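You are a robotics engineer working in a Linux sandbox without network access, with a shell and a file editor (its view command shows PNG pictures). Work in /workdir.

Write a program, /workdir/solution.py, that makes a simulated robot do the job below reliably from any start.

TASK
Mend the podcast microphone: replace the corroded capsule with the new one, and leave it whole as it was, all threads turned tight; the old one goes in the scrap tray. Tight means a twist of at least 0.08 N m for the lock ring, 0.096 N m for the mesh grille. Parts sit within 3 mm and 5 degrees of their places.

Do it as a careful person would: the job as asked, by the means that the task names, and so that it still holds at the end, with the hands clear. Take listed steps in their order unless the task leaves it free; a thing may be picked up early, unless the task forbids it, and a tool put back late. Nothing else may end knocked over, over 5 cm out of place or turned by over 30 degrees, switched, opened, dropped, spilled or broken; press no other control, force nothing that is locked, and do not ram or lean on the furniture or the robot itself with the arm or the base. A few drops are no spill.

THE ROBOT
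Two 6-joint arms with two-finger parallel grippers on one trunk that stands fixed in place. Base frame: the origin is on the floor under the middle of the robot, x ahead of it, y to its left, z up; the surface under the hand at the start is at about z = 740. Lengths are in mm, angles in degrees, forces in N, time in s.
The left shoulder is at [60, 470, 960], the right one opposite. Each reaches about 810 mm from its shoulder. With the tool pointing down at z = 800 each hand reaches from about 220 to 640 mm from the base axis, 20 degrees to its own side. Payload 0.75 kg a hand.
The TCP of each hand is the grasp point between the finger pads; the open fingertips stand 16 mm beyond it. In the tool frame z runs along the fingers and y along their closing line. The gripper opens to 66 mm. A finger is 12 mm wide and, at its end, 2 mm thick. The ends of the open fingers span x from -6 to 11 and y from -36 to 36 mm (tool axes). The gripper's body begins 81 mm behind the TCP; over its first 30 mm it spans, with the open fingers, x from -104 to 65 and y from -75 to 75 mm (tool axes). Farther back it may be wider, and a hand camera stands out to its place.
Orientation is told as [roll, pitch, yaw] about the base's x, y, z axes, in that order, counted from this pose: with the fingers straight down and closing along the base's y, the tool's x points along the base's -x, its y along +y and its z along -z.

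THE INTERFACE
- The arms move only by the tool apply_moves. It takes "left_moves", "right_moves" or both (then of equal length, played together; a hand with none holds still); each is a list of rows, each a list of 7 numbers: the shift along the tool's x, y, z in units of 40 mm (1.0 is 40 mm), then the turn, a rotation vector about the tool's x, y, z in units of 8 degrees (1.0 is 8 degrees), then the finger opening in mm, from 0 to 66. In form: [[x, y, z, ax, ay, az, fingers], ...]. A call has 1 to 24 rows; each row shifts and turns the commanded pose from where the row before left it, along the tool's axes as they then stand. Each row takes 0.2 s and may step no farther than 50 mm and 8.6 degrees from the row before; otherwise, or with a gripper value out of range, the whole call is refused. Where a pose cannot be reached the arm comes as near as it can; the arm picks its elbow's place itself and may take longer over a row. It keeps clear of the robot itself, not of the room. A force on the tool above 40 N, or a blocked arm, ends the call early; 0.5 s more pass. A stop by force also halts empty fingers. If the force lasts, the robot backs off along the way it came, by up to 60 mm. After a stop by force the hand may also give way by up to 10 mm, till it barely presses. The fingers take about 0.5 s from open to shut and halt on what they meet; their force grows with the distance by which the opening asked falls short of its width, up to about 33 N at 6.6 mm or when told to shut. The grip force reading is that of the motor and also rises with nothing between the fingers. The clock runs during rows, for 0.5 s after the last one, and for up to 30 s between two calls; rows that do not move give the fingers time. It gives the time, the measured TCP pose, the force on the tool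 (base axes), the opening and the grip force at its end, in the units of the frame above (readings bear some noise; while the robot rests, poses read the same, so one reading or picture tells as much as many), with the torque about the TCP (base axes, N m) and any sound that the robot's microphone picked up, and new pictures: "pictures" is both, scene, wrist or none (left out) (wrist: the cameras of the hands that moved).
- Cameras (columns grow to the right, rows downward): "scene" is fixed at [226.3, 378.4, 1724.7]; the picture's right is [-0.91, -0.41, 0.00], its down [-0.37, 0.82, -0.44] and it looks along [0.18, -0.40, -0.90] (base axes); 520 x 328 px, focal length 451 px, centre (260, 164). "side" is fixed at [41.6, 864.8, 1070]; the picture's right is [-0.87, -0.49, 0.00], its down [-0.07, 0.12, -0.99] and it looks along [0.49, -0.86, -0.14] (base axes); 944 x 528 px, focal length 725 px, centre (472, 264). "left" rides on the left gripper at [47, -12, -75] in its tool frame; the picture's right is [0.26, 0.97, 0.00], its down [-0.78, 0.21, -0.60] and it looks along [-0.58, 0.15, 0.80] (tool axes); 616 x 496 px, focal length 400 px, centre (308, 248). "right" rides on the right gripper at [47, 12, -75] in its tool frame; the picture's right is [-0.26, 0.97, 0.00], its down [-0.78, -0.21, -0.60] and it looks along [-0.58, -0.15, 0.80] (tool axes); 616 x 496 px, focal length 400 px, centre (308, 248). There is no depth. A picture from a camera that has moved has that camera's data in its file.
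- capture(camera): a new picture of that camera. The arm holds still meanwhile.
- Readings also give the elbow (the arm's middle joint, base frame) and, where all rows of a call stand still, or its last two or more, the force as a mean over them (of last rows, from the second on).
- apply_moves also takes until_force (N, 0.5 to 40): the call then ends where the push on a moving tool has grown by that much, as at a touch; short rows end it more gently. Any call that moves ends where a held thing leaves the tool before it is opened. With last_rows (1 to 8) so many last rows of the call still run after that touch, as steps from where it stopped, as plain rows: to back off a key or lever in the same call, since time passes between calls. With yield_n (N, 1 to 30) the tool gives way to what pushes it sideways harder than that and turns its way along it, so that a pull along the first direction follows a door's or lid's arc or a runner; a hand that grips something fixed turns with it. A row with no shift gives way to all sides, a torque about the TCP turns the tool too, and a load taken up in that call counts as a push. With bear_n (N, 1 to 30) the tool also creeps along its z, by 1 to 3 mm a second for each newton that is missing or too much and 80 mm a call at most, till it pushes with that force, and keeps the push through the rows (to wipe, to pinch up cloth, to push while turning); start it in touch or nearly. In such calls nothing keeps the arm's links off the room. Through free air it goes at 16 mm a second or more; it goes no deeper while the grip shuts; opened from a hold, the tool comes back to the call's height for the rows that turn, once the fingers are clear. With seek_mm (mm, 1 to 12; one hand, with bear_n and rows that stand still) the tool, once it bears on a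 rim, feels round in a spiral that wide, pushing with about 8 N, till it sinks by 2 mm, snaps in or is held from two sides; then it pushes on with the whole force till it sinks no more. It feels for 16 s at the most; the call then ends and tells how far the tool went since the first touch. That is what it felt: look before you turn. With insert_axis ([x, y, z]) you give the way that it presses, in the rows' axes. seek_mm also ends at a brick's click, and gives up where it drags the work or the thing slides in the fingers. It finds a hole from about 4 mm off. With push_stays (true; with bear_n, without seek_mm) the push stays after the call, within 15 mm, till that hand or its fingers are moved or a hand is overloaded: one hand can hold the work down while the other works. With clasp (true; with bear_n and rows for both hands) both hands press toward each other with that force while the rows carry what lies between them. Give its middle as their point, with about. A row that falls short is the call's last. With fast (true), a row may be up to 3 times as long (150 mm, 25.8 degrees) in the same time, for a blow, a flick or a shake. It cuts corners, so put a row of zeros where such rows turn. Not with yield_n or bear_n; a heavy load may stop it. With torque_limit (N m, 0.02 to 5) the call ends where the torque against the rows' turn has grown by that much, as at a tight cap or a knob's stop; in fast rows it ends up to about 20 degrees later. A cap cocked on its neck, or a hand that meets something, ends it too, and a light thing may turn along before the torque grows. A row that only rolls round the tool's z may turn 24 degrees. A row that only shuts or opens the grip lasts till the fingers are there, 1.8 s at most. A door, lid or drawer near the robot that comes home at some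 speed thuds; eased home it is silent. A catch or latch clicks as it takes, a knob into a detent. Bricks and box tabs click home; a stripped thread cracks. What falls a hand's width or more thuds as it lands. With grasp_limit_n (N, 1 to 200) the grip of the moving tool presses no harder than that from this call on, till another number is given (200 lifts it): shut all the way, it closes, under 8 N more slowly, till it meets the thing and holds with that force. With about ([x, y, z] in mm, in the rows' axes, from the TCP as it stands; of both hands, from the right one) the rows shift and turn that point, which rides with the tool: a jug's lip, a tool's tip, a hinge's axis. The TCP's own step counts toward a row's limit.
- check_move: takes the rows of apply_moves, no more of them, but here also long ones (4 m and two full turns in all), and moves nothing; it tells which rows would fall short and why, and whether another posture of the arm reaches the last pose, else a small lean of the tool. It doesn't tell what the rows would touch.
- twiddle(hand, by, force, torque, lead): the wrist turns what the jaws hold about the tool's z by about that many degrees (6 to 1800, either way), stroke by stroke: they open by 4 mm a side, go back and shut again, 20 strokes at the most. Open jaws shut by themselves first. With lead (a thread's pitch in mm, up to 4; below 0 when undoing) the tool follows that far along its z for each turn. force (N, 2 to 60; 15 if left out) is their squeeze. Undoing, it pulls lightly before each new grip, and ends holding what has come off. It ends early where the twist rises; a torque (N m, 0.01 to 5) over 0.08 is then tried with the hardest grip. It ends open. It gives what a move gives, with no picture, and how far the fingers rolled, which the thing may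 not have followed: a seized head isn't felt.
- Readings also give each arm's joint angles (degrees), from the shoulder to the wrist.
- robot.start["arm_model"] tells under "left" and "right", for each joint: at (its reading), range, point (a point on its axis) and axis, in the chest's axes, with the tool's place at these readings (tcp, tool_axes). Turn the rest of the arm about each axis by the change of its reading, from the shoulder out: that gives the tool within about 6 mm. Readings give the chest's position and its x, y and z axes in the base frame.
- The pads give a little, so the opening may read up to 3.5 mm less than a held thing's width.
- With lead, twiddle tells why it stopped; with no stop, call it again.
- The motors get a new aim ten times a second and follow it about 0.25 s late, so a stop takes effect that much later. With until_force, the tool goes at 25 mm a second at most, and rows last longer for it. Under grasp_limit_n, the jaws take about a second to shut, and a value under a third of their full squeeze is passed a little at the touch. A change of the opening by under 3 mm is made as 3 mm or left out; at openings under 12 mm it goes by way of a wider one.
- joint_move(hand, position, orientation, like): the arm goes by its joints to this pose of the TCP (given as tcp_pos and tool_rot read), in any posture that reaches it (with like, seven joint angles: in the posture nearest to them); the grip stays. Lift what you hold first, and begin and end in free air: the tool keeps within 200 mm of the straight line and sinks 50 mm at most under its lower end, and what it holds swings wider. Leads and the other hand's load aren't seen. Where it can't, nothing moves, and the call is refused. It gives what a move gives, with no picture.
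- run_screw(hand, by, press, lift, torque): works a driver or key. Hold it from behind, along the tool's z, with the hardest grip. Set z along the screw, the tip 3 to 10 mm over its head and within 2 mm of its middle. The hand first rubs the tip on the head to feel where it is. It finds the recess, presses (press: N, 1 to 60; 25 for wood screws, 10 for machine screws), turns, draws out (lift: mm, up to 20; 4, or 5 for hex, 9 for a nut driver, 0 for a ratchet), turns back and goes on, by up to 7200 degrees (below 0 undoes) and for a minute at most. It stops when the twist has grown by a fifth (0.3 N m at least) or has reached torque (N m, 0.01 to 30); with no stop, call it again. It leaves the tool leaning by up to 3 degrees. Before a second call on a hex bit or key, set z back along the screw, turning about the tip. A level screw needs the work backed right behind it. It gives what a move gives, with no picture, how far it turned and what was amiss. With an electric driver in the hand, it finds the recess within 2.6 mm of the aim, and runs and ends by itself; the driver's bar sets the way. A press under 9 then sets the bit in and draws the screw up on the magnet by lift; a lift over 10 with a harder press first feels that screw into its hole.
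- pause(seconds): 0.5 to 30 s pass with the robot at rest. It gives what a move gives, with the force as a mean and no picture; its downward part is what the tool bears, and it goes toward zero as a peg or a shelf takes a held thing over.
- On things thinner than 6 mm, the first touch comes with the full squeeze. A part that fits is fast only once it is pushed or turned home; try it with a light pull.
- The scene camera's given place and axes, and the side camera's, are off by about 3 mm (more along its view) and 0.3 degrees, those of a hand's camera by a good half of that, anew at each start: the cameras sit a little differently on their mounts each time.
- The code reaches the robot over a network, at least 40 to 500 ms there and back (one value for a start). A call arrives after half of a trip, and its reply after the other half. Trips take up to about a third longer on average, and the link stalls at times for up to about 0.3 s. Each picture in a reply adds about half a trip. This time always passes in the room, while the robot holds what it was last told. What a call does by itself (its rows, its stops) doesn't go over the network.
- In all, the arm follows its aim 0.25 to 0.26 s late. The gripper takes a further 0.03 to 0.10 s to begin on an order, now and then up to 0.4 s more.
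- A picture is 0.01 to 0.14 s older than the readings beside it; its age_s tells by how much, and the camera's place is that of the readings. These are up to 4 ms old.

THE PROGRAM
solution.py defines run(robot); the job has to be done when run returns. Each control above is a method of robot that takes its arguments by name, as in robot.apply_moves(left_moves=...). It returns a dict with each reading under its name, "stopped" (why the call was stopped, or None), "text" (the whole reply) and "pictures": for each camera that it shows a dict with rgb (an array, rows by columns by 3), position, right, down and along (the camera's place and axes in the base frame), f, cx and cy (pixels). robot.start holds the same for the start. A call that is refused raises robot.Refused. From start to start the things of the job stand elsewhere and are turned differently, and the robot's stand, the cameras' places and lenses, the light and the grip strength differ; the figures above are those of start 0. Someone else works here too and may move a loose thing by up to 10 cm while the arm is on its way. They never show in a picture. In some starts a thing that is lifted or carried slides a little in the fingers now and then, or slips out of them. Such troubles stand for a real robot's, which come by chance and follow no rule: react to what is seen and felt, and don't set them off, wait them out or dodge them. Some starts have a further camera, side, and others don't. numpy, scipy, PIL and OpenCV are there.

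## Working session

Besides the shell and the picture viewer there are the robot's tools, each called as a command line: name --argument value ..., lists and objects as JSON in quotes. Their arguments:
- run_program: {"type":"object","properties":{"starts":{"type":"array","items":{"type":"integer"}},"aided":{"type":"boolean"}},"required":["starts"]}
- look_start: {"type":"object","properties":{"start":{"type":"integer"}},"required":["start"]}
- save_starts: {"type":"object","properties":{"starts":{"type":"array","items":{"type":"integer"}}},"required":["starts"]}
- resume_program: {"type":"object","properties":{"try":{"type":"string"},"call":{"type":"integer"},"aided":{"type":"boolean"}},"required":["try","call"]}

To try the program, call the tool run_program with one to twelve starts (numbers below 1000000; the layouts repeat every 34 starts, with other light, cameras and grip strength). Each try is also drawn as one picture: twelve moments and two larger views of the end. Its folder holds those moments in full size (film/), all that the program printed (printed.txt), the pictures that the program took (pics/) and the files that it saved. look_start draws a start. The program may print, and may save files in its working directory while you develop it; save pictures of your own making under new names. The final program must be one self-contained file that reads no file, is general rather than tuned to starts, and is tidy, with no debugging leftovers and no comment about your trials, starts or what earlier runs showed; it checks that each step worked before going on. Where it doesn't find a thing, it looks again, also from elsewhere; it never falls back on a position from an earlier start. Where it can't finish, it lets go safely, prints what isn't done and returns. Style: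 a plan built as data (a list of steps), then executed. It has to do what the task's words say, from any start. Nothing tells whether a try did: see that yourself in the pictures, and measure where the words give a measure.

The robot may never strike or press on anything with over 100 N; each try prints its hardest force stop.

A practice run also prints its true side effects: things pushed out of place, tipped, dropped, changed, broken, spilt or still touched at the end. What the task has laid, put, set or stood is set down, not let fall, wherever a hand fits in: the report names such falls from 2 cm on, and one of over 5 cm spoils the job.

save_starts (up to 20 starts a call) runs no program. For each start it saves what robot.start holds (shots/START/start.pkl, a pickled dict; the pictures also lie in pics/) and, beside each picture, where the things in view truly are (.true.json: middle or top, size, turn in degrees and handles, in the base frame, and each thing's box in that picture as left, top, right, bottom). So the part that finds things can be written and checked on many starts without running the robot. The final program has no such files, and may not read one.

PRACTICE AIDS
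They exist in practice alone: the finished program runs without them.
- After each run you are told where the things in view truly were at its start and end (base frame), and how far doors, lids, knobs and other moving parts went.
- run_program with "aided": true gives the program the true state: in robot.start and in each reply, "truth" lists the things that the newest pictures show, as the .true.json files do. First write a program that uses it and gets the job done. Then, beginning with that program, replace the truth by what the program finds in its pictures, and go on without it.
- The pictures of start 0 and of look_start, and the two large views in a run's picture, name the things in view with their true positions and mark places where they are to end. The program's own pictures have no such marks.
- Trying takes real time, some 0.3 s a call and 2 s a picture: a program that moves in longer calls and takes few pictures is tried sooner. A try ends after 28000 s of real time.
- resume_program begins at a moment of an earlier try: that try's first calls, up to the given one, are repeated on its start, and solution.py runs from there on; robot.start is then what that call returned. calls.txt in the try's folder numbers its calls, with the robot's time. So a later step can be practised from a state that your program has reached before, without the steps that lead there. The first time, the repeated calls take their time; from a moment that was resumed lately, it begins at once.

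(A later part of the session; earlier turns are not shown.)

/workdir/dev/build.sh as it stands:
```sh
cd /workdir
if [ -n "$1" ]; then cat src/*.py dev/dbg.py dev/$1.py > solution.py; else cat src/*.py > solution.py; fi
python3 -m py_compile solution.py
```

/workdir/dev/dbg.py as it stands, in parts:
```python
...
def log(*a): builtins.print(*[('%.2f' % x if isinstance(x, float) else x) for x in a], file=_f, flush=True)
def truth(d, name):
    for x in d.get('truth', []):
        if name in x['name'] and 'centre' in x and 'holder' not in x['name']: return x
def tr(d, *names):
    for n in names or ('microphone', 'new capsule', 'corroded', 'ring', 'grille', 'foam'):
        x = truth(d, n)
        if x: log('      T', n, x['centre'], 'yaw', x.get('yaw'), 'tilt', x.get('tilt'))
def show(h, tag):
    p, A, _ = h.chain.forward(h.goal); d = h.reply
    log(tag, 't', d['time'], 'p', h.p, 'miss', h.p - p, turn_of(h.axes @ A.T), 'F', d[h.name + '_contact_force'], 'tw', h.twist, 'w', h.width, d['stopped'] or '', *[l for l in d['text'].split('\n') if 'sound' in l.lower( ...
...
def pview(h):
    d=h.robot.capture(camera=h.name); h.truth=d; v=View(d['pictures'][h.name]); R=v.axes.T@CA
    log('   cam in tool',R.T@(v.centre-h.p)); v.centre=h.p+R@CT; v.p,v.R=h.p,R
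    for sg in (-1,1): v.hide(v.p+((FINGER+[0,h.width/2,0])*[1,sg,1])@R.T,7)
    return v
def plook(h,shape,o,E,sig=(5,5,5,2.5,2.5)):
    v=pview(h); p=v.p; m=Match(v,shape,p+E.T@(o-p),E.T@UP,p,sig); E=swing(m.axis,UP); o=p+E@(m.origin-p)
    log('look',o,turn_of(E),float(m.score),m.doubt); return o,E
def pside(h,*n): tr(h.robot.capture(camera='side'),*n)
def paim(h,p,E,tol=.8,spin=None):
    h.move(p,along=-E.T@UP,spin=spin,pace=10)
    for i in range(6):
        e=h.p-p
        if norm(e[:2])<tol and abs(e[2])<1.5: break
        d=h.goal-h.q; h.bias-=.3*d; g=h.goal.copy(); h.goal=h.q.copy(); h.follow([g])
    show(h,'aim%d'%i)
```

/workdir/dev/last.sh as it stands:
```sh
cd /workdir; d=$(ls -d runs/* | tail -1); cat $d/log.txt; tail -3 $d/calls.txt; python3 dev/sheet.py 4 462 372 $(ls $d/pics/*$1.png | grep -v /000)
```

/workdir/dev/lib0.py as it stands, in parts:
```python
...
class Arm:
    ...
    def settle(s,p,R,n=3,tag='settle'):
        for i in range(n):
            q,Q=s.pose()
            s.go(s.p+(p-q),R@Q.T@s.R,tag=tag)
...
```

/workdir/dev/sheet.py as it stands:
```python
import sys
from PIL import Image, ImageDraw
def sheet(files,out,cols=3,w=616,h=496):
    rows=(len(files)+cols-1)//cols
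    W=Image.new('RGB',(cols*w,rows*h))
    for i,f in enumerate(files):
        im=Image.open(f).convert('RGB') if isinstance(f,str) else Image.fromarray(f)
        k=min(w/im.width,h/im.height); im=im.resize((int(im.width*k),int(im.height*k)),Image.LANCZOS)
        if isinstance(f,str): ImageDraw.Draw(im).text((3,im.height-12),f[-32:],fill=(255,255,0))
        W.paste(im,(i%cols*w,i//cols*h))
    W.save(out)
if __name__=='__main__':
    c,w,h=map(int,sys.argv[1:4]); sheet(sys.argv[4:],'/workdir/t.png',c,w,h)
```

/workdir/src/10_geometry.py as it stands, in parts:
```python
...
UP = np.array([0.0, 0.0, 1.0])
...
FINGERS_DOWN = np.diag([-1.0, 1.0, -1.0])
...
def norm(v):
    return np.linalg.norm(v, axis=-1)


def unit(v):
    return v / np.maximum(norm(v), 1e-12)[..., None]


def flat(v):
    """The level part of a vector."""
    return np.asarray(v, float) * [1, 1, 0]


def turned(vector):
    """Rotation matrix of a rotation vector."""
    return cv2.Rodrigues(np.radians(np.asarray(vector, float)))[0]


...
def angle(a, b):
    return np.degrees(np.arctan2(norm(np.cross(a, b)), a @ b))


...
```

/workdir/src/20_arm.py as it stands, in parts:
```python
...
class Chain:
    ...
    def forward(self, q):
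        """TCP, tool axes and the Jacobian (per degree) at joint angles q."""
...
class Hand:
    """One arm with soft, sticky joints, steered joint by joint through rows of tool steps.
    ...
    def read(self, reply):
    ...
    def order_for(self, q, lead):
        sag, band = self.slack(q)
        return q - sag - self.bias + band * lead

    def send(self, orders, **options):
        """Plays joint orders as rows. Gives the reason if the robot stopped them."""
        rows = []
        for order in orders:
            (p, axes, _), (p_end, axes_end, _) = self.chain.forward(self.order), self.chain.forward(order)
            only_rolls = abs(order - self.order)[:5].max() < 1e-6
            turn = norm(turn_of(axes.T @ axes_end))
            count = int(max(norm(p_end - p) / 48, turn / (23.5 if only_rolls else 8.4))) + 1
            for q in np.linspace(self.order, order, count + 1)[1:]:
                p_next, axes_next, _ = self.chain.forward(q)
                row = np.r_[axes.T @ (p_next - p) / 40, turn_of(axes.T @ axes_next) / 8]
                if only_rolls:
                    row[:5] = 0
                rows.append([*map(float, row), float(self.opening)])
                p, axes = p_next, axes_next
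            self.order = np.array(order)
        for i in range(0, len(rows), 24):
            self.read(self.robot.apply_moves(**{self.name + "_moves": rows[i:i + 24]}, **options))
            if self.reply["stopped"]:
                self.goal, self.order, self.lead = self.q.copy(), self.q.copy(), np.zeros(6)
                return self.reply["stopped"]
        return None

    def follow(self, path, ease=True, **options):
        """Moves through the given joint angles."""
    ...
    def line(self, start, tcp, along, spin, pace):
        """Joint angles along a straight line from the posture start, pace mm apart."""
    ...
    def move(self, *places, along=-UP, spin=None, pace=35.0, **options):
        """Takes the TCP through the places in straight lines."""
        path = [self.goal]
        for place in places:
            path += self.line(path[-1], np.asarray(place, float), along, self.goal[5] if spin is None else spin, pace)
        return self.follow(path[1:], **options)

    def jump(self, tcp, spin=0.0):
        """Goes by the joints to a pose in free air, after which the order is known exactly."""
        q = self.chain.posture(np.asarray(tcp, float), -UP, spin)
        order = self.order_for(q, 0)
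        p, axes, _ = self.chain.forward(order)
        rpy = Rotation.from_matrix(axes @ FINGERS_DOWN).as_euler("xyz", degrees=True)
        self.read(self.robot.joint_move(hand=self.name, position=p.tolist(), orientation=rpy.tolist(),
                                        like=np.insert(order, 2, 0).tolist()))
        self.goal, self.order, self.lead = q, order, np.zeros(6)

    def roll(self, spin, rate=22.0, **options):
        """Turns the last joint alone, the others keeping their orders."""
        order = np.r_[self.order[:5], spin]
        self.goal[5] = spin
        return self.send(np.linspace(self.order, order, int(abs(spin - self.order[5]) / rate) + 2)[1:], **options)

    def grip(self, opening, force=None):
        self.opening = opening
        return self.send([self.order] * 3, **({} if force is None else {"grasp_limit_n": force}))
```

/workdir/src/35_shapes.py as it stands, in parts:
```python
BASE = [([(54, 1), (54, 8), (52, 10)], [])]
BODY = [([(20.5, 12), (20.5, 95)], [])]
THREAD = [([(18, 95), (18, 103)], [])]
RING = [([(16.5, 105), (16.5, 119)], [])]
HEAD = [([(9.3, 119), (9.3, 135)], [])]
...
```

View /workdir/t.png

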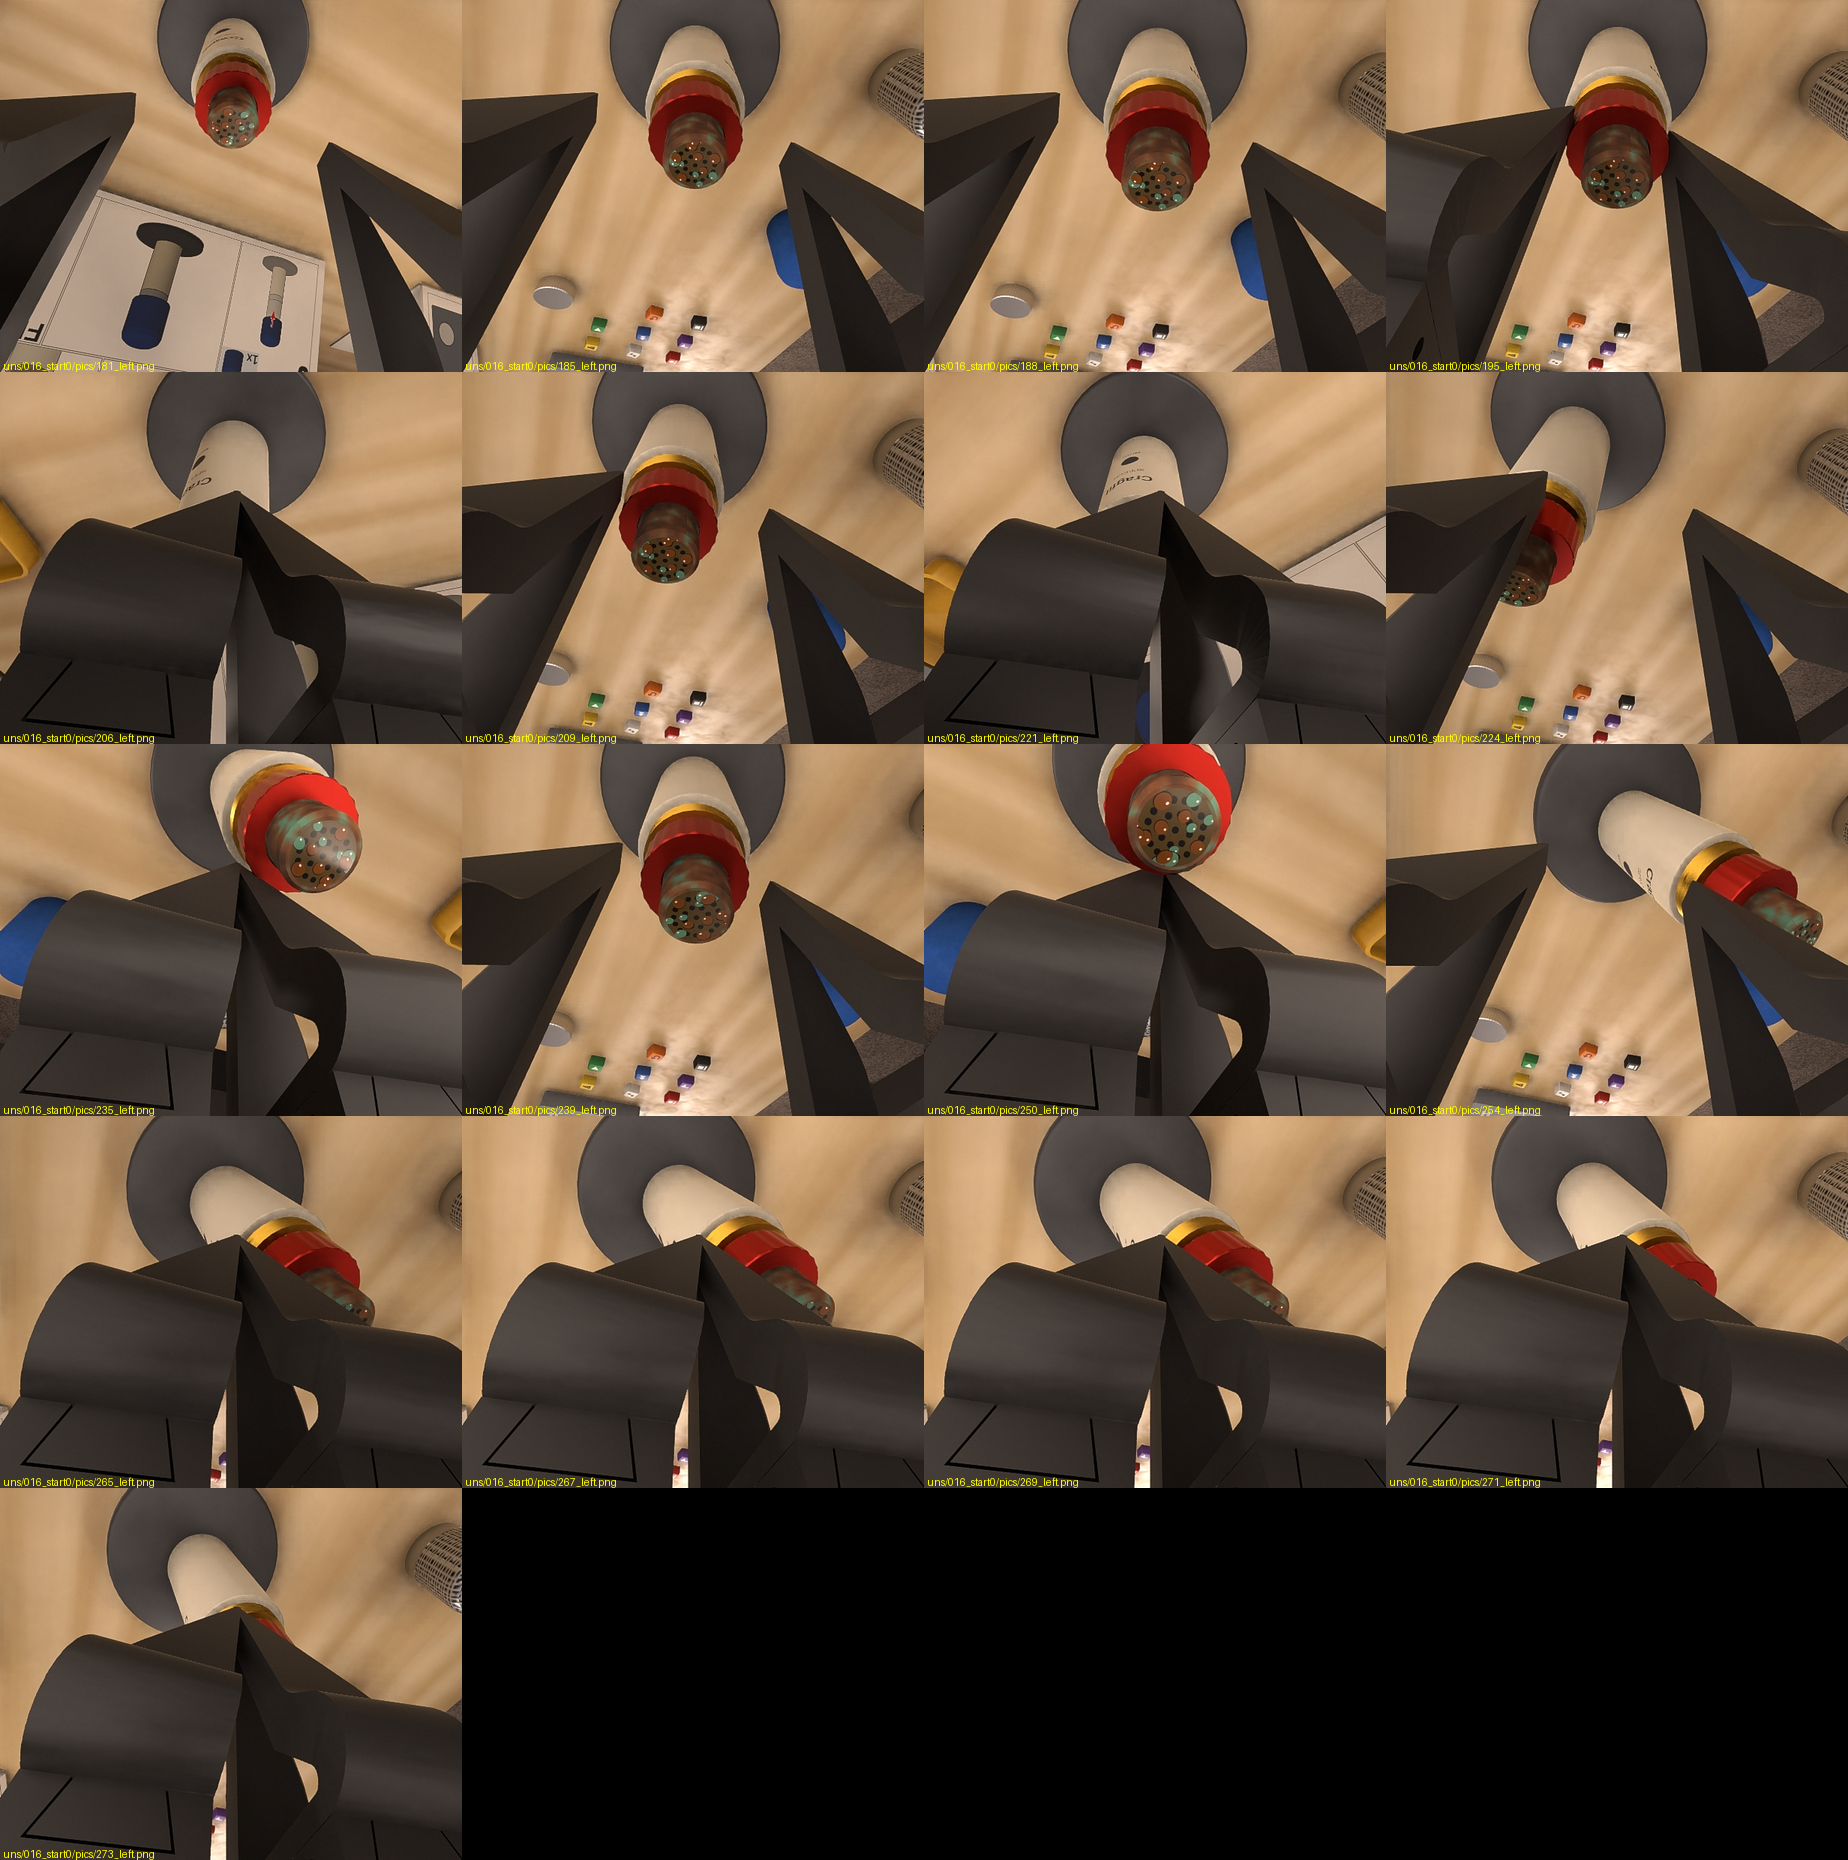

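```bash
cd /workdir && sed -i 's/sheet.py 4 462 372/sheet.py 5 308 248/' dev/last.sh; sed -n 12,40p runs/007_start0/log.txt | cut -c1-200; cat shots/2/pics/000_side.true.json | head -c 1500; ls pics; python3 - <<'EOF'
from PIL import Image
import glob
ims=[]
for s in (2,6,7,8):
    im=Image.open(f'/workdir/shots/{s}/pics/000_left.png').rotate(180); ims.append(im)
W=Image.new('RGB',(616*2,496*2))
for i,im in enumerate(ims): W.paste(im,(i%2*616,i//2*496))
W.save('/workdir/t.png')
EOF
```

```text
aim 5 at [479.7 159.8 876.8] miss [0.33 0.11 1.4 ] [-0.08 -0.21  0.01] 
     T podcast microphone [479.0, 157.0, 796.0] [108.0, 108.0, 113.0] -60.0 0 [740.0, 853.0]
     T mesh grille [479.0, 157.0, 864.0] [41.0, 41.0, 58.0] -60.0 0 [835.0, 893.0]
go t 65.5 p [481.3 159.5 879.1] rot [-0.9, 1.3, 0.2] err [ -4.35   2.81 -12.62] [ 1.05  1.58 -0.11] F [-1.2, 1.2, 0.8] T [0.01, -0.1, 0.03] w 39.6 18.5 
go t 66.8 p [481.4 159.6 879.1] rot [-0.8, 1.3, 4.2] err [ -4.25   2.91 -12.62] [ 1.06  1.5  -1.11] F [0.1, -0.7, -0.1] T [0.27, 0.14, -0.28] w 39.6 18.8 
go t 67.6 p [481.4 159.6 879.1] rot [-0.6, 1.3, 9.3] err [ -4.25   2.91 -12.62] [ 1.15  1.45 -1.01] F [-1.9, 1.5, -0.2] T [0.14, -0.08, -0.27] w 39.6 19.1 
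go t 68.5 p [481.5 159.8 879.1] rot [-0.5, 1.4, 14.5] err [ -4.15   3.11 -12.62] [ 1.12  1.5  -0.81] F [-1.9, 0.5, -0.7] T [0.21, 0.02, -0.21] w 39.6 19.4 
go t 69.4 p [481.5 159.9 879.1] rot [-0.3, 1.4, 19.6] err [ -4.15   3.21 -12.62] [ 1.2   1.49 -0.71] F [-2.5, -0.1, 0.5] T [0.17, 0.02, -0.18] w 39.6 18.7 
go t 70.3 p [481.5 160.1 879.2] rot [-0.1, 1.4, 24.6] err [ -4.15   3.41 -12.52] [ 1.28  1.5  -0.71] F [-7.3, 4.6, 0.4] T [0.12, -0.04, -0.18] w 39.6 18.8 
go t 71.2 p [481.4 160.2 879.2] rot [0.0, 1.4, 29.7] err [ -4.25   3.51 -12.52] [ 1.26  1.49 -0.61] F [-6.9, 5.6, 0.0] T [0.11, -0.01, -0.09] w 39.6 19.2 
go t 72.0 p [481.4 160.4 879.2] rot [0.2, 1.4, 34.5] err [ -4.25   3.71 -12.52] [ 1.32  1.54 -0.82] F [-7.1, 5.8, 0.1] T [0.06, -0.06, -0.1] w 39.6 18.7 
go t 72.9 p [481.3 160.5 879.2] rot [0.4, 1.4, 39.7] err [ -4.35   3.81 -12.52] [ 1.37  1.61 -0.62] F [-6.5, 4.4, -0.6] T [0.11, -0.08, -0.13] w 39.6 19.3 
     T podcast microphone [479.0, 156.0, 796.0] [108.0, 108.0, 113.0] -59.0 0 [740.0, 853.0]
     T mesh grille [479.0, 156.0, 864.0] [41.0, 41.0, 58.0] -21.0 0 [835.0, 893.0]
twiddle t 133.0 p [481.  158.1 843.8] rot [2.4, 0.3, 140.6] err [ -4.65   1.41 -47.92] [  0.81   4.66 100.23] F [3.1, -3.4, 1.0] T [0.13, 0.07, -0.1] w 65.7 0.1 
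    {'left_mean force': [2.14, -2.07, 2.04], 'right_mean force': [0.03, 0.27, -0.21], 'fingers rolled': -63.0, 'strokes': 4}
     T podcast microphone [479.0, 155.0, 796.0] [108.0, 108.0, 113.0] -59.0 0 [740.0, 853.0]
     T mesh grille [479.0, 155.0, 864.0] [41.0, 41.0, 58.0] 41.0 0 [835.0, 893.0]
twiddle t 198.7 p [482.5 155.9 820.9] rot [3.1, -0.2, 141.0] err [ -3.15  -0.79 -70.82] [  1.36   5.47 100.62] F [4.7, -3.1, 3.3] T [0.19, 0.04, -0.01] w 66.0 0.1 
    {'left_mean force': [3.45, -3.1, 3.57], 'right_mean force': [-0.02, 0.13, -0.19], 'fingers rolled': -3.0, 'strokes': 3}
     T podcast microphone [479.0, 155.0, 796.0] [108.0, 108.0, 113.0] -59.0 0 [740.0, 853.0]
     T mesh grille [479.0, 156.0, 864.0] [41.0, 41.0, 58.0] 47.0 0 [835.0, 893.0]
twiddle t 230.7 p [486.1 159.1 820.5] rot [4.0, -1.4, 141.7] err [  0.45   2.41 -71.22] [  2.68   6.54 101.33] F [4.8, -2.9, 2.2] T [-0.01, -0.04, -0.01] w 66.0 0.1 the force on the tool changed by as
    {'fingers rolled': 0.0, 'strokes': 0}
     T podcast microphone [479.0, 155.0, 796.0] [108.0, 108.0, 113.0] -59.0 0 [740.0, 853.0]
     T mesh grille [479.0, 155.0, 864.0] [41.0, 41.0, 58.0] 44.0 0 [835.0, 893.0]
{"time_s": 0.0, "things": [{"name": "podcast microphone", "centre": [495.0, 108.0, 796.0], "size": [108.0, 108.0, 113.0], "yaw": -62.0, "tilt": 0, "foot_top_z": [740.0, 853.0], "box": [492, 317, 569, 396]}, {"name": "new capsule", "centre": [313.0, 88.0, 755.0], "size": [25.0, 25.0, 31.0], "yaw": 75.0, "tilt": 0, "foot_top_z": [740.0, 771.0], "box": [448, 416, 469, 445]}, {"name": "foam windscreen", "centre": [495.0, 108.0, 876.0], "size": [55.0, 55.0, 58.0], "yaw": -62.0, "tilt": 0, "foot_top_z": [847.0, 905.0], "box": [512, 265, 554, 317]}, {"name": "mesh grille", "centre": [495.0, 108.0, 864.0], "size": [41.0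, 41.0, 58.0], "yaw": -62.0, "tilt": 0, "foot_top_z": [835.0, 893.0], "box": [517, 313, 547, 323]}, {"name": "scrap tray", "top": [502.0, -70.0, 744.0], "size": [104.0, 74.0], "yaw": -90.0}, {"name": "capsule holder", "centre": [362.0, -40.0, 746.0], "size": [44.0, 44.0, 12.0], "yaw": 90.0, "tilt": 0, "foot_top_z": [740.0, 752.0], "box": [551, 444, 589, 476]}, {"name": "scrap tray", "centre": [502.0, -70.0, 753.0], "size": [110.0, 80.0, 26.0], "yaw": -90.0, "tilt": 0, "foot_top_z": [740.0, 766.0], "box": [598, 378, 702, 447]}, {"name": "black keycap", "centre": [362.0, 456.0, 745.0], "size": [18.0, 18.0, 11.0], "yaw": -84.0, "tilt": 0, "foot_top_z": [740.0, 751.0], "box": [291, 329, 307, 342]}, {"name": "orange keycap", "centre": [422.0, 456.0, 745.0], "size": [18.0, 18.0, 11.0], "yaw": -99.0, "tilt": 0, "foot_top_z": [740.0, 751.0], "box": [321, 316, 336, 328]}, {"nam
```

View /workdir/t.png

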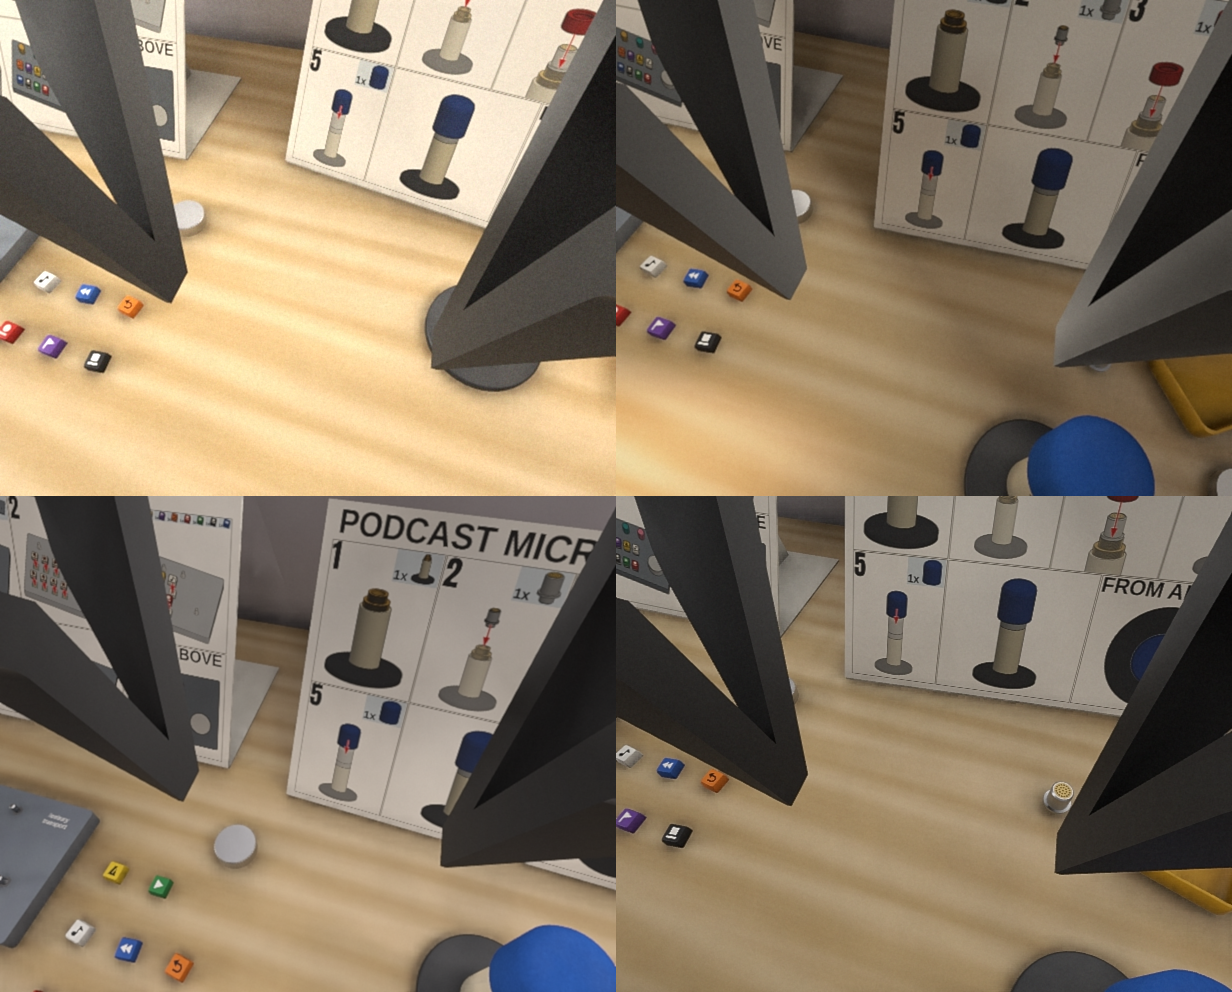

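```bash
cd /workdir && python3 - <<'EOF'
s=open('src/20_arm.py').read()
s=s.replace('''                self.goal, self.order, self.lead = self.q.copy(), self.q.copy(), np.zeros(6)
                return self.reply["stopped"]
''','''                reason = self.reply["stopped"]
                self.order = self.q.copy()
                self.jump(self.q)
                return reason
''')
a=s.index('    def jump('); b=s.index('    def roll(')
s=s[:a]+'''    def settle(self, tcp, along, across=0.6, height=1.0):
        """Corrects the pose till it reads right, with the wrist and shoulder alone if they can do it."""
        for _ in range(8):
            miss = tcp - self.p
            if norm(miss[:2]) < across and abs(miss[2]) < height and angle(self.axes[:, 2], along) < 0.8:
                return True
            spin = self.goal[5]
            self.goal = np.r_[self.q[:5], spin]
            joints = [3, 4] + [1] * int(abs(miss[2]) > 0.8 * height)
            q = self.goal.copy()
            q[joints] += np.linalg.lstsq(self.chain.forward(q)[2][:3, joints], miss, rcond=None)[0]
            if norm(miss) > 6 or angle(self.chain.forward(q)[1][:, 2], along) > 0.6:
                q = self.line(self.goal, tcp, along, spin, 50)[-1]
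            driven = abs(q - self.goal) > 0.06
            self.follow([q])
            self.bias[1:3] += 0.2 * ((self.q - q).clip(-0.5, 0.5) * driven - 0.3 * self.bias)[1:3]
        return norm(tcp - self.p) < 3

    def jump(self, q):
        """Goes to a posture by the joints, after which the order is known exactly."""
        self.goal, self.lead = np.array(q), np.zeros(6)
        order = self.order_for(self.goal, self.lead)
        p, axes, _ = self.chain.forward(order)
        rpy = Rotation.from_matrix(axes @ FINGERS_DOWN).as_euler("xyz", degrees=True)
        try:
            self.read(self.robot.joint_move(hand=self.name, position=p.tolist(), orientation=rpy.tolist(),
                                            like=np.insert(order, 2, 0).tolist()))
        except self.robot.Refused:
            return False
        self.order = self.q.copy() if self.reply["stopped"] else order
        return not self.reply["stopped"]

'''+s[b:]
s=s.replace('''        order = np.r_[self.order[:5], spin]
        self.goal[5] = spin
''','''        order = np.r_[self.order[:5], spin]
        self.goal = np.r_[self.goal[:5], spin]
''')
open('src/20_arm.py','w').write(s)
s=open('dev/dbg.py').read()
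s=s[:s.index('def paim')]+'''def paim(h,p,E,tol=.6,spin=None,pace=10):
    t=h.reply['time']; h.move(p,along=-E.T@UP,spin=spin,pace=pace); ok=h.settle(p,-E.T@UP,tol,tol*1.6)
    log('aim',ok,h.p-p,'took',h.reply['time']-t,'bias',h.bias[1:3],'F',h.reply[h.name+'_contact_force'])
'''
s=s.replace("log('   cam in tool',R.T@(v.centre-h.p)); ","")
s=s.replace('''    for n in names or ('microphone', 'new capsule', 'corroded', 'ring', 'grille', 'foam'):
        x = truth(d, n)
        if x: log('      T', n, x['centre'], 'yaw', x.get('yaw'), 'tilt', x.get('tilt'))''','''    X = [(n, truth(d, n)) for n in names or ('micro', 'new', 'corr', 'ring', 'grille', 'foam')]
    log('      T', ' | '.join('%s %d %d %d y%d t%d' % (n, *x['centre'], x.get('yaw', 0), x.get('tilt', 0)) for n, x in X if x))''')
open('dev/dbg.py','w').write(s)
EOF
cat > dev/p2.py <<'EOF'
def run(robot):
    L=Hand(robot,'left'); M=BASE+BODY+THREAD+RING+HEAD; N=('micro','ring','corr')
    o=np.array([484.6,158.5,738.]);E=turned([.5,-1.8,0])
    log(L.jump(L.q)); show(L,'sync')
    paim(L,o+UP*135,E,2,spin=-135); o,E=plook(L,M,o,E)
    paim(L,o+UP*124,E); o,E=plook(L,M,o,E); L.settle(o+UP*124,-E.T@UP)
    for k in range(4):
        L.grip(0,15); show(L,'grip')
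        if k==0:
            for i in range(8): L.roll(L.goal[5]+5); show(L,'roll')
        s=L.roll(135,12); show(L,'stroke'); pview(L); tr(L.truth,*N)
        if s: return
        L.grip(50); L.roll(-135); o,E=plook(L,M,o,E,(3,3,3,.5,.5)); tr(L.truth,*N); L.settle(o+UP*(124+.75*k),-E.T@UP)
    L.grip(0,15)
    for i in range(4):
        L.move(o+UP*(130+i*10),along=-E.T@UP,pace=2); show(L,'lift'); pview(L); tr(L.truth,*N)
    pside(L)
EOF
sh dev/build.sh p2
```

```text
(no output)
```

resume_program --try "010_start0" --call 141 --aided true

```text
start 0: the program ran to its end; ended at 304 s after 71 calls; force stops 0; side effects: mic ring is still touched; picture: runs/017_start0/film.png
truly, at the start (base frame, mm): podcast microphone middle [479.0, 156.0, 796.0], turned -60.0 degrees; new capsule middle [294.0, -88.0, 755.0], turned -145.0 degrees; foam windscreen middle [479.0, 156.0, 876.0], turned -60.0 degrees; mesh grille middle [479.0, 156.0, 864.0], turned -60.0 degrees; scrap tray top [502.0, -70.0, 744.0], turned -90.0 degrees; capsule holder middle [362.0, -40.0, 746.0], turned 90.0 degrees; scrap tray middle [502.0, -70.0, 753.0], turned -90.0 degrees; red plug middle [408.0, -425.0, 745.0], turned 90.0 degrees; black keycap middle [362.0, 456.0, 745.0], turned -84.0 degrees
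truly, at the end (base frame, mm): podcast microphone middle [484.0, 155.0, 796.0], turned -46.0 degrees; new capsule middle [294.0, -88.0, 755.0], turned -145.0 degrees; foam windscreen middle [337.0, 267.0, 769.0], turned -62.0 degrees; lock ring middle [485.0, 154.0, 889.0], turned -41.0 degrees; mesh grille middle [346.0, 118.0, 769.0], turned 43.0 degrees; corroded capsule middle [484.0, 155.0, 859.0], turned -44.0 degrees; scrap tray top [502.0, -70.0, 744.0], turned -90.0 degrees; scrap tray middle [502.0, -70.0, 753.0], turned -90.0 degrees; leaflet middle [754.0, 153.0, 873.0], turned -88.0 degrees; capsule holder middle [362.0, -40.0, 746.0], turned 90.0 degrees; red plug middle [408.0, -425.0, 745.0], turned 90.0 degrees; red plug middle [408.0, -465.0, 745.0], turned 90.0 degrees; jog wheel middle [542.0, 450.0, 748.0], turned 90.0 degrees; red patch lead middle [524.0, -445.0, 742.0]
```

```bash
cd /workdir && sh dev/last.sh left
```

```text
True
sync t 182.50 p [486.7 158.3 879.3] miss [ 0.1 -0.1 -0.5] [-0.1 -0.1  0. ] F [1.2, -0.4, -0.5] tw -0.02 w 66.00 
aim True [-0.4  0.3  0.4] took 7.20 bias [0. 0.] F [-4.5, 2.5, -1.2]
look [486.19 158.81 739.34] [ 1.06 -2.98  0.  ] 0.58 [0.16 0.11 0.26 0.07 0.11]
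aim True [ 0.31  0.19 -0.14] took 5.50 bias [0. 0.] F [1.3, -1.1, -0.4]
look [485.41 157.63 739.6 ] [ 0.66 -2.85  0.  ] 0.58 [0.16 0.09 0.21 0.07 0.11]
grip t 212.10 p [485.8 158.1 863.1] miss [ 0.41  0.47 -0.01] [ 0.04 -0.23 -0.04] F [1.1, -1.6, -1.7] tw -0.11 w 32.10 
roll t 213.00 p [485.8 158.1 863.1] miss [ 0.41  0.48 -0.01] [-0.04 -0.16 -0.65] F [0.1, 0.6, -0.4] tw -0.26 w 32.10 
roll t 213.90 p [486.1 158.  862.9] miss [ 0.71  0.38 -0.21] [-0.1  -0.18 -0.75] F [7.5, -5.0, 0.9] tw -0.27 w 32.10 
roll t 214.80 p [486.2 158.1 862.8] miss [ 0.81  0.49 -0.31] [-0.13 -0.28 -0.56] F [10.6, -6.1, 3.5] tw -0.18 w 32.10 
roll t 215.70 p [485.5 158.6 863.3] miss [0.1  0.99 0.19] [ 0.06 -0.13 -0.48] F [-0.7, 1.1, 0.2] tw -0.15 w 32.10 
roll t 216.50 p [485.6 158.7 863.2] miss [0.2  1.1  0.09] [ 0.03 -0.17 -0.48] F [-2.2, 3.0, 0.0] tw -0.18 w 32.10 
roll t 217.50 p [485.5 158.8 863.3] miss [0.09 1.2  0.19] [ 0.07 -0.14 -0.29] F [-2.9, 1.9, -0.4] tw -0.12 w 32.10 
roll t 218.40 p [485.5 158.9 863.3] miss [0.09 1.3  0.19] [ 0.1  -0.08 -0.79] F [-7.3, 6.8, -0.9] tw -0.14 w 32.10 
roll t 219.20 p [485.5 159.  863.3] miss [0.08 1.41 0.19] [ 0.19 -0.05 -0.3 ] F [-0.1, 1.4, -0.6] tw -0.13 w 32.10 
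stroke t 223.90 p [484.8 157.  863.6] miss [-0.62 -0.71  0.49] [-0.26  0.07 -0.76] F [-6.4, 4.8, 0.2] tw -0.12 w 31.70 
      T micro 484 155 796 y-46 t0 | ring 484 155 853 y-135 t0 | corr 484 155 859 y-45 t0
look [483.43 157.74 739.36] [ 0.52 -2.17  0.  ] 0.69 [0.13 0.08 0.25 0.07 0.1 ]
      T micro 484 155 796 y-46 t0 | ring 484 155 853 y-135 t0 | corr 484 155 859 y-45 t0
grip t 236.90 p [484.6 158.2 863.4] miss [1.19 0.47 0.67] [ 0.05 -0.14  0.15] F [-1.0, 0.1, -0.3] tw -0.01 w 32.00 
stroke t 242.20 p [484.4 158.1 863.9] miss [0.96 0.28 1.17] [-0.1  -0.12 -0.55] F [5.9, -4.5, 1.5] tw -0.11 w 31.90 
      T micro 484 155 796 y-46 t0 | ring 484 155 854 y137 t0 | corr 484 155 859 y-45 t0
look [483.09 157.96 739.34] [ 0.56 -1.98  0.  ] 0.74 [0.13 0.08 0.24 0.06 0.1 ]
      T micro 484 155 796 y-46 t0 | ring 484 155 854 y137 t0 | corr 484 155 859 y-45 t0
grip t 253.20 p [483.3 158.  864.2] miss [0.22 0.04 0.24] [ 0.15 -0.09  0.07] F [2.2, -0.6, 1.0] tw -0.05 w 31.90 
stroke t 258.50 p [484.3 159.1 864.7] miss [1.18 1.06 0.74] [ 0.11 -0.15 -0.63] F [5.3, -2.3, 0.9] tw -0.15 w 31.80 
      T micro 484 155 796 y-46 t0 | ring 484 155 854 y47 t0 | corr 484 155 859 y-45 t0
look [483.   157.72 739.53] [ 0.52 -1.88  0.  ] 0.69 [0.13 0.08 0.22 0.06 0.1 ]
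      T micro 484 155 796 y-46 t0 | ring 484 155 854 y47 t0 | corr 484 155 859 y-45 t0
grip t 279.70 p [483.6 158.1 865.2] miss [0.6  0.38 0.17] [ 0.09 -0.21  0.16] F [-4.1, 2.7, -0.5] tw -0.01 w 31.90 
stroke t 285.00 p [484.1 158.5 866. ] miss [1.07 0.69 0.97] [ 0.04 -0.18 -0.55] F [-5.1, 4.9, -0.3] tw -0.14 w 31.50 
      T micro 484 155 796 y-46 t0 | ring 484 155 855 y-41 t0 | corr 484 155 859 y-44 t0
look [483.27 157.88 739.55] [ 0.64 -1.95  0.  ] 0.58 [0.15 0.1  0.26 0.07 0.11]
      T micro 484 155 796 y-46 t0 | ring 484 155 855 y-41 t0 | corr 484 155 859 y-44 t0
lift t 294.90 p [484.4 158.2 870. ] miss [1.13 0.32 0.45] [-0.06 -0.25  0.2 ] F [2.6, -3.6, -0.5] tw 0.10 w 31.60 
      T micro 484 155 796 y-46 t0 | ring 484 155 859 y-41 t0 | corr 484 155 859 y-44 t0
lift t 297.90 p [484.9 157.7 879.6] miss [ 1.63 -0.18  0.05] [-0.06 -0.25  0.15] F [3.1, -3.0, -0.2] tw -0.01 w 31.60 
      T micro 484 155 796 y-46 t0 | ring 485 154 869 y-41 t0 | corr 484 155 860 y-44 t0
lift t 300.80 p [484.  157.8 890. ] miss [ 0.73 -0.08  0.45] [-0.01  0.07  0.19] F [0.3, 0.9, 0.2] tw 0.00 w 31.60 
      T micro 484 155 796 y-46 t0 | ring 484 155 879 y-41 t0 | corr 484 155 859 y-44 t0
lift t 303.70 p [484.8 157.1 899.6] miss [ 1.53 -0.78  0.06] [-0.07 -0.15  0.14] F [8.1, -6.3, 1.0] tw 0.03 w 31.60 
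      T micro 484 155 796 y-46 t0 | ring 485 154 889 y-41 t0 | corr 484 155 859 y-44 t0
      T micro 484 155 796 y-46 t0 | new 294 -88 755 y-145 t0 | corr 484 155 859 y-44 t0 | ring 485 154 889 y-41 t0 | grille 346 118 769 y43 t0 | foam 337 267 769 y-62 t0
210 303.7 s apply_moves
211 303.9 s capture
212 304.1 s capture
```

View /workdir/t.png

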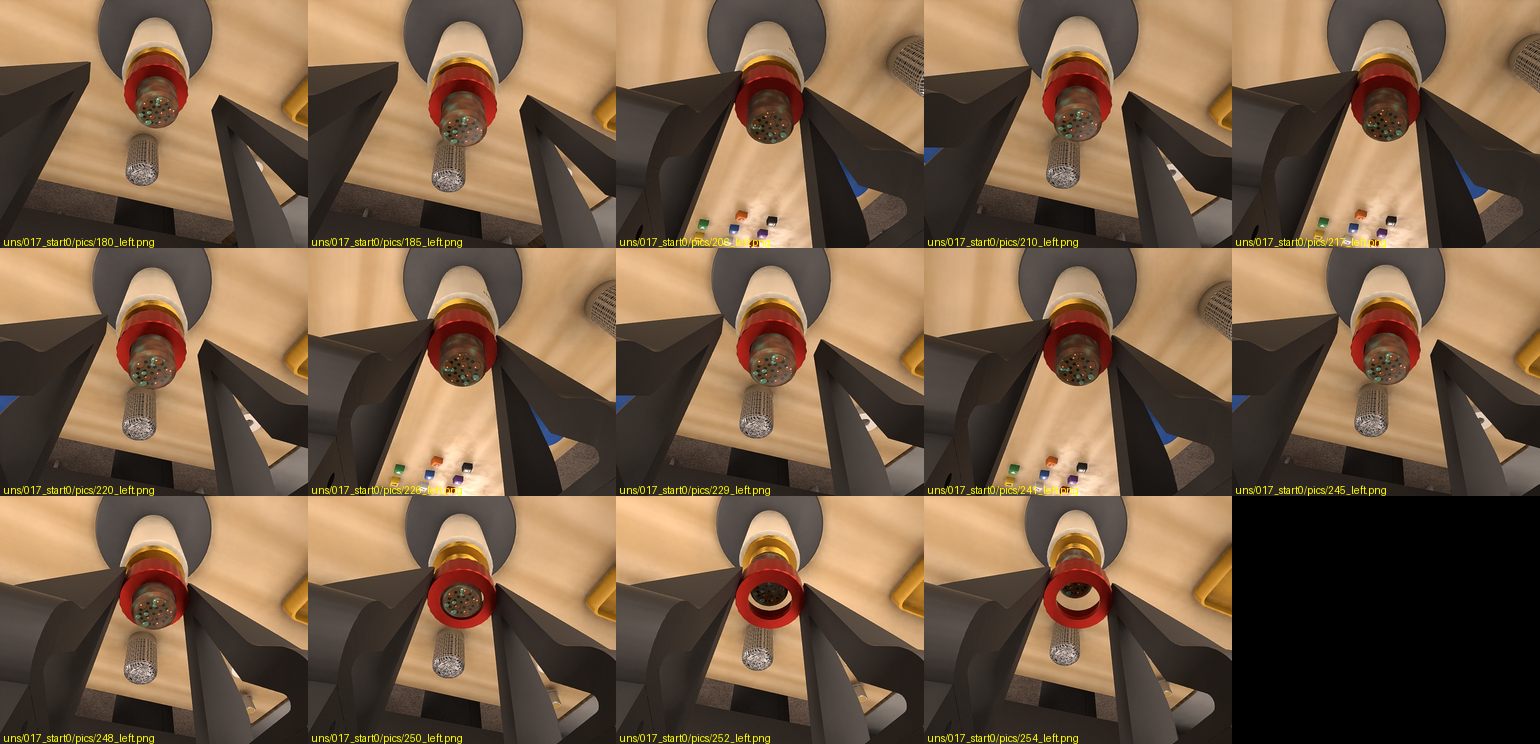

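```bash
cd /workdir && cat > dev/p3.py <<'EOF'
def run(robot):
    L=Hand(robot,'left'); L.opening=0; N=('micro','ring','corr')
    M=BASE+BODY+THREAD+[([(13,103),(13,113)],[]),([(9.3,115),(9.3,135)],[])]
    o=np.array([483.3,157.9,739.5]);E=turned([.55,-2,0]); D=-E.T@UP
    L.jump(L.q); L.move(o+UP*185,along=D); P=np.array([440,290,739.])
    L.move(P+UP*185,P+UP*45,along=D,spin=0); pview(L); tr(L.truth,'ring')
    for z in (24,20,17):
        L.move(P+UP*z,along=D,pace=3); show(L,'down'); pside(L,'ring')
    L.grip(50); pview(L); L.move(P+UP*50,along=D,pace=10); pview(L); L.move(P+UP*100,along=D); pview(L); tr(L.truth,'ring')
    L.move(P+UP*185,o+UP*185,along=D); o,E=plook(L,M,o,E)
    paim(L,o+UP*137,E); o,E=plook(L,M,o,E); D=-E.T@UP; L.settle(o+UP*137-L.axes[:,0]*1.5,D)
    L.grip(0,15); show(L,'grip'); pview(L); p=L.p.copy()
    for z in (3,6,9,14,30):
        L.move(p+UP*z,along=D,pace=2,ease=False); show(L,'lift'); pside(L,*N)
    pview(L); L.move(p+UP*40+L.axes[:,0]*50,along=D); pview(L)
    Q=np.array([520,290,739.]); L.move(Q+UP*185,Q+UP*60,along=D); pview(L); L.move(Q+UP*31,along=D,pace=3); show(L,'down'); L.grip(40); pview(L); L.move(Q+UP*60,along=D,pace=10); pview(L); tr(L.truth,*N)
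    L.grip(66); L.move(Q+UP*185,o+UP*185,along=D); pview(L); L.move(o+UP*140,along=D); pview(L)
    L.move(o+UP*140-L.axes[:,0]*20,along=D); pview(L); L.move(o+UP*140+L.axes[:,0]*50,along=D); pview(L); pside(L)
    C=np.array([294,-88,740.]); u=unit(flat(C-L.chain.shoulder)); A=unit(u*.2-UP)
    L.move(o+UP*185,C+UP*120-u*20,along=A); pview(L); L.move(C+UP*60-u*10,along=A); pview(L); L.move(C+UP*35-u*3,along=A,pace=10); pview(L)
EOF
sh dev/build.sh p3
```

```text
(no output)
```

resume_program --try "017_start0" --call 210 --aided true

```text
start 0: the program ran to its end; ended at 389 s after 65 calls; force stops 0; side effects: none; picture: runs/018_start0/film.png
truly, at the start (base frame, mm): podcast microphone middle [479.0, 156.0, 796.0], turned -60.0 degrees; new capsule middle [294.0, -88.0, 755.0], turned -145.0 degrees; foam windscreen middle [479.0, 156.0, 876.0], turned -60.0 degrees; mesh grille middle [479.0, 156.0, 864.0], turned -60.0 degrees; scrap tray top [502.0, -70.0, 744.0], turned -90.0 degrees; capsule holder middle [362.0, -40.0, 746.0], turned 90.0 degrees; scrap tray middle [502.0, -70.0, 753.0], turned -90.0 degrees; red plug middle [408.0, -425.0, 745.0], turned 90.0 degrees; black keycap middle [362.0, 456.0, 745.0], turned -84.0 degrees
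truly, at the end (base frame, mm): podcast microphone middle [484.0, 155.0, 796.0], turned -46.0 degrees; new capsule middle [294.0, -88.0, 755.0], turned -145.0 degrees; foam windscreen middle [337.0, 267.0, 769.0], turned -62.0 degrees; lock ring middle [440.0, 286.0, 747.0], turned 105.0 degrees; mesh grille middle [346.0, 118.0, 769.0], turned 43.0 degrees; corroded capsule middle [518.0, 290.0, 755.0], turned -29.0 degrees; scrap tray top [502.0, -70.0, 744.0], turned -90.0 degrees; capsule holder middle [362.0, -40.0, 746.0], turned 90.0 degrees; scrap tray middle [502.0, -70.0, 753.0], turned -90.0 degrees; red plug middle [408.0, -425.0, 745.0], turned 90.0 degrees; red plug middle [408.0, -465.0, 745.0], turned 90.0 degrees; red patch lead middle [524.0, -445.0, 742.0]
```

```bash
cd /workdir && sh dev/last.sh left
```

```text
      T ring 437 288 772 y105 t1
down t 316.60 p [438.7 289.4 761.5] miss [-1.3 -0.6 -1.5] [0.1  0.48 0.16] F [-5.6, 1.9, -0.6] tw 0.05 w 31.60 
      T ring 438 287 751 y105 t1
down t 318.80 p [439.6 289.4 758.1] miss [-0.4 -0.6 -0.9] [0.11 0.26 0.14] F [-2.7, 1.0, -1.6] tw 0.01 w 31.60 
      T ring 439 287 747 y105 t1
down t 320.90 p [441.1 288.6 758. ] miss [ 1.1 -1.4  2. ] [-0.09 -0.2   0.12] F [-5.3, 1.0, 1.5] tw 0.03 w 31.60 
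      T ring 441 286 747 y105 t0
      T ring 440 286 747 y105 t0
look [484.24 158.01 739.15] [ 0.67 -1.82  0.  ] 0.76 [0.27 0.21 0.45 0.09 0.12]
aim True [-0.04 -0.21  0.55] took 9.60 bias [ 0.08 -0.06] F [-1.5, 1.1, -0.5]
look [484.56 157.94 739.11] [ 0.7  -1.71  0.  ] 0.64 [0.17 0.11 0.31 0.08 0.12]
grip t 346.60 p [486.4 156.7 877.1] miss [ 0.62 -0.37  1.03] [ 0.03 -0.15 -0.  ] F [2.4, -0.6, -0.9] tw 0.01 w 18.90 
lift t 348.20 p [487.  156.1 881.9] miss [ 0.6 -0.6  1.8] [ 0.06 -0.03  0.01] F [9.2, -6.4, -1.9] tw -0.08 w 18.90 
      T micro 484 155 796 y-46 t0 | ring 440 286 747 y105 t0 | corr 484 155 865 y-44 t1
lift t 349.50 p [486.5 156.3 883.6] miss [ 0.1 -0.4  0.5] [ 0.06 -0.03  0.03] F [0.5, -0.6, -4.8] tw -0.10 w 18.90 
      T micro 484 155 796 y-46 t0 | ring 440 286 747 y105 t0 | corr 484 155 866 y-44 t1
lift t 350.80 p [486.6 156.5 886. ] miss [ 0.2 -0.2 -0.1] [ 0.06 -0.02  0.04] F [0.2, -1.1, -4.4] tw -0.03 w 18.90 
      T micro 484 155 796 y-46 t0 | ring 440 286 747 y105 t0 | corr 484 155 869 y-44 t1
lift t 352.40 p [486.5 156.6 891.1] miss [ 0.1 -0.1  0. ] [ 0.06 -0.02  0.06] F [0.2, 0.4, -5.6] tw -0.08 w 18.90 
      T micro 484 155 796 y-46 t0 | ring 440 286 747 y105 t0 | corr 484 155 874 y-44 t1
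lift t 355.10 p [487.  156.2 910.7] miss [ 0.6 -0.5  3.6] [-0.25 -0.29  0.13] F [4.7, -3.8, -3.8] tw 0.10 w 18.90 
      T micro 484 155 796 y-46 t0 | ring 440 286 747 y105 t0 | corr 485 155 894 y-44 t1
down t 364.60 p [521.3 291.3 772.9] miss [1.3 1.3 2.9] [ 0.02 -0.08  0.19] F [-7.2, 2.8, 0.9] tw -0.07 w 18.90 
      T micro 484 155 796 y-46 t0 | ring 440 286 747 y105 t0 | corr 518 290 755 y-29 t0
      T micro 484 155 796 y-46 t0 | new 294 -88 755 y-145 t0 | corr 518 290 755 y-29 t0 | ring 440 286 747 y105 t0 | grille 346 118 769 y43 t0 | foam 337 267 769 y-62 t0
273 386.1 s capture
274 388.3 s apply_moves
275 388.4 s capture
```

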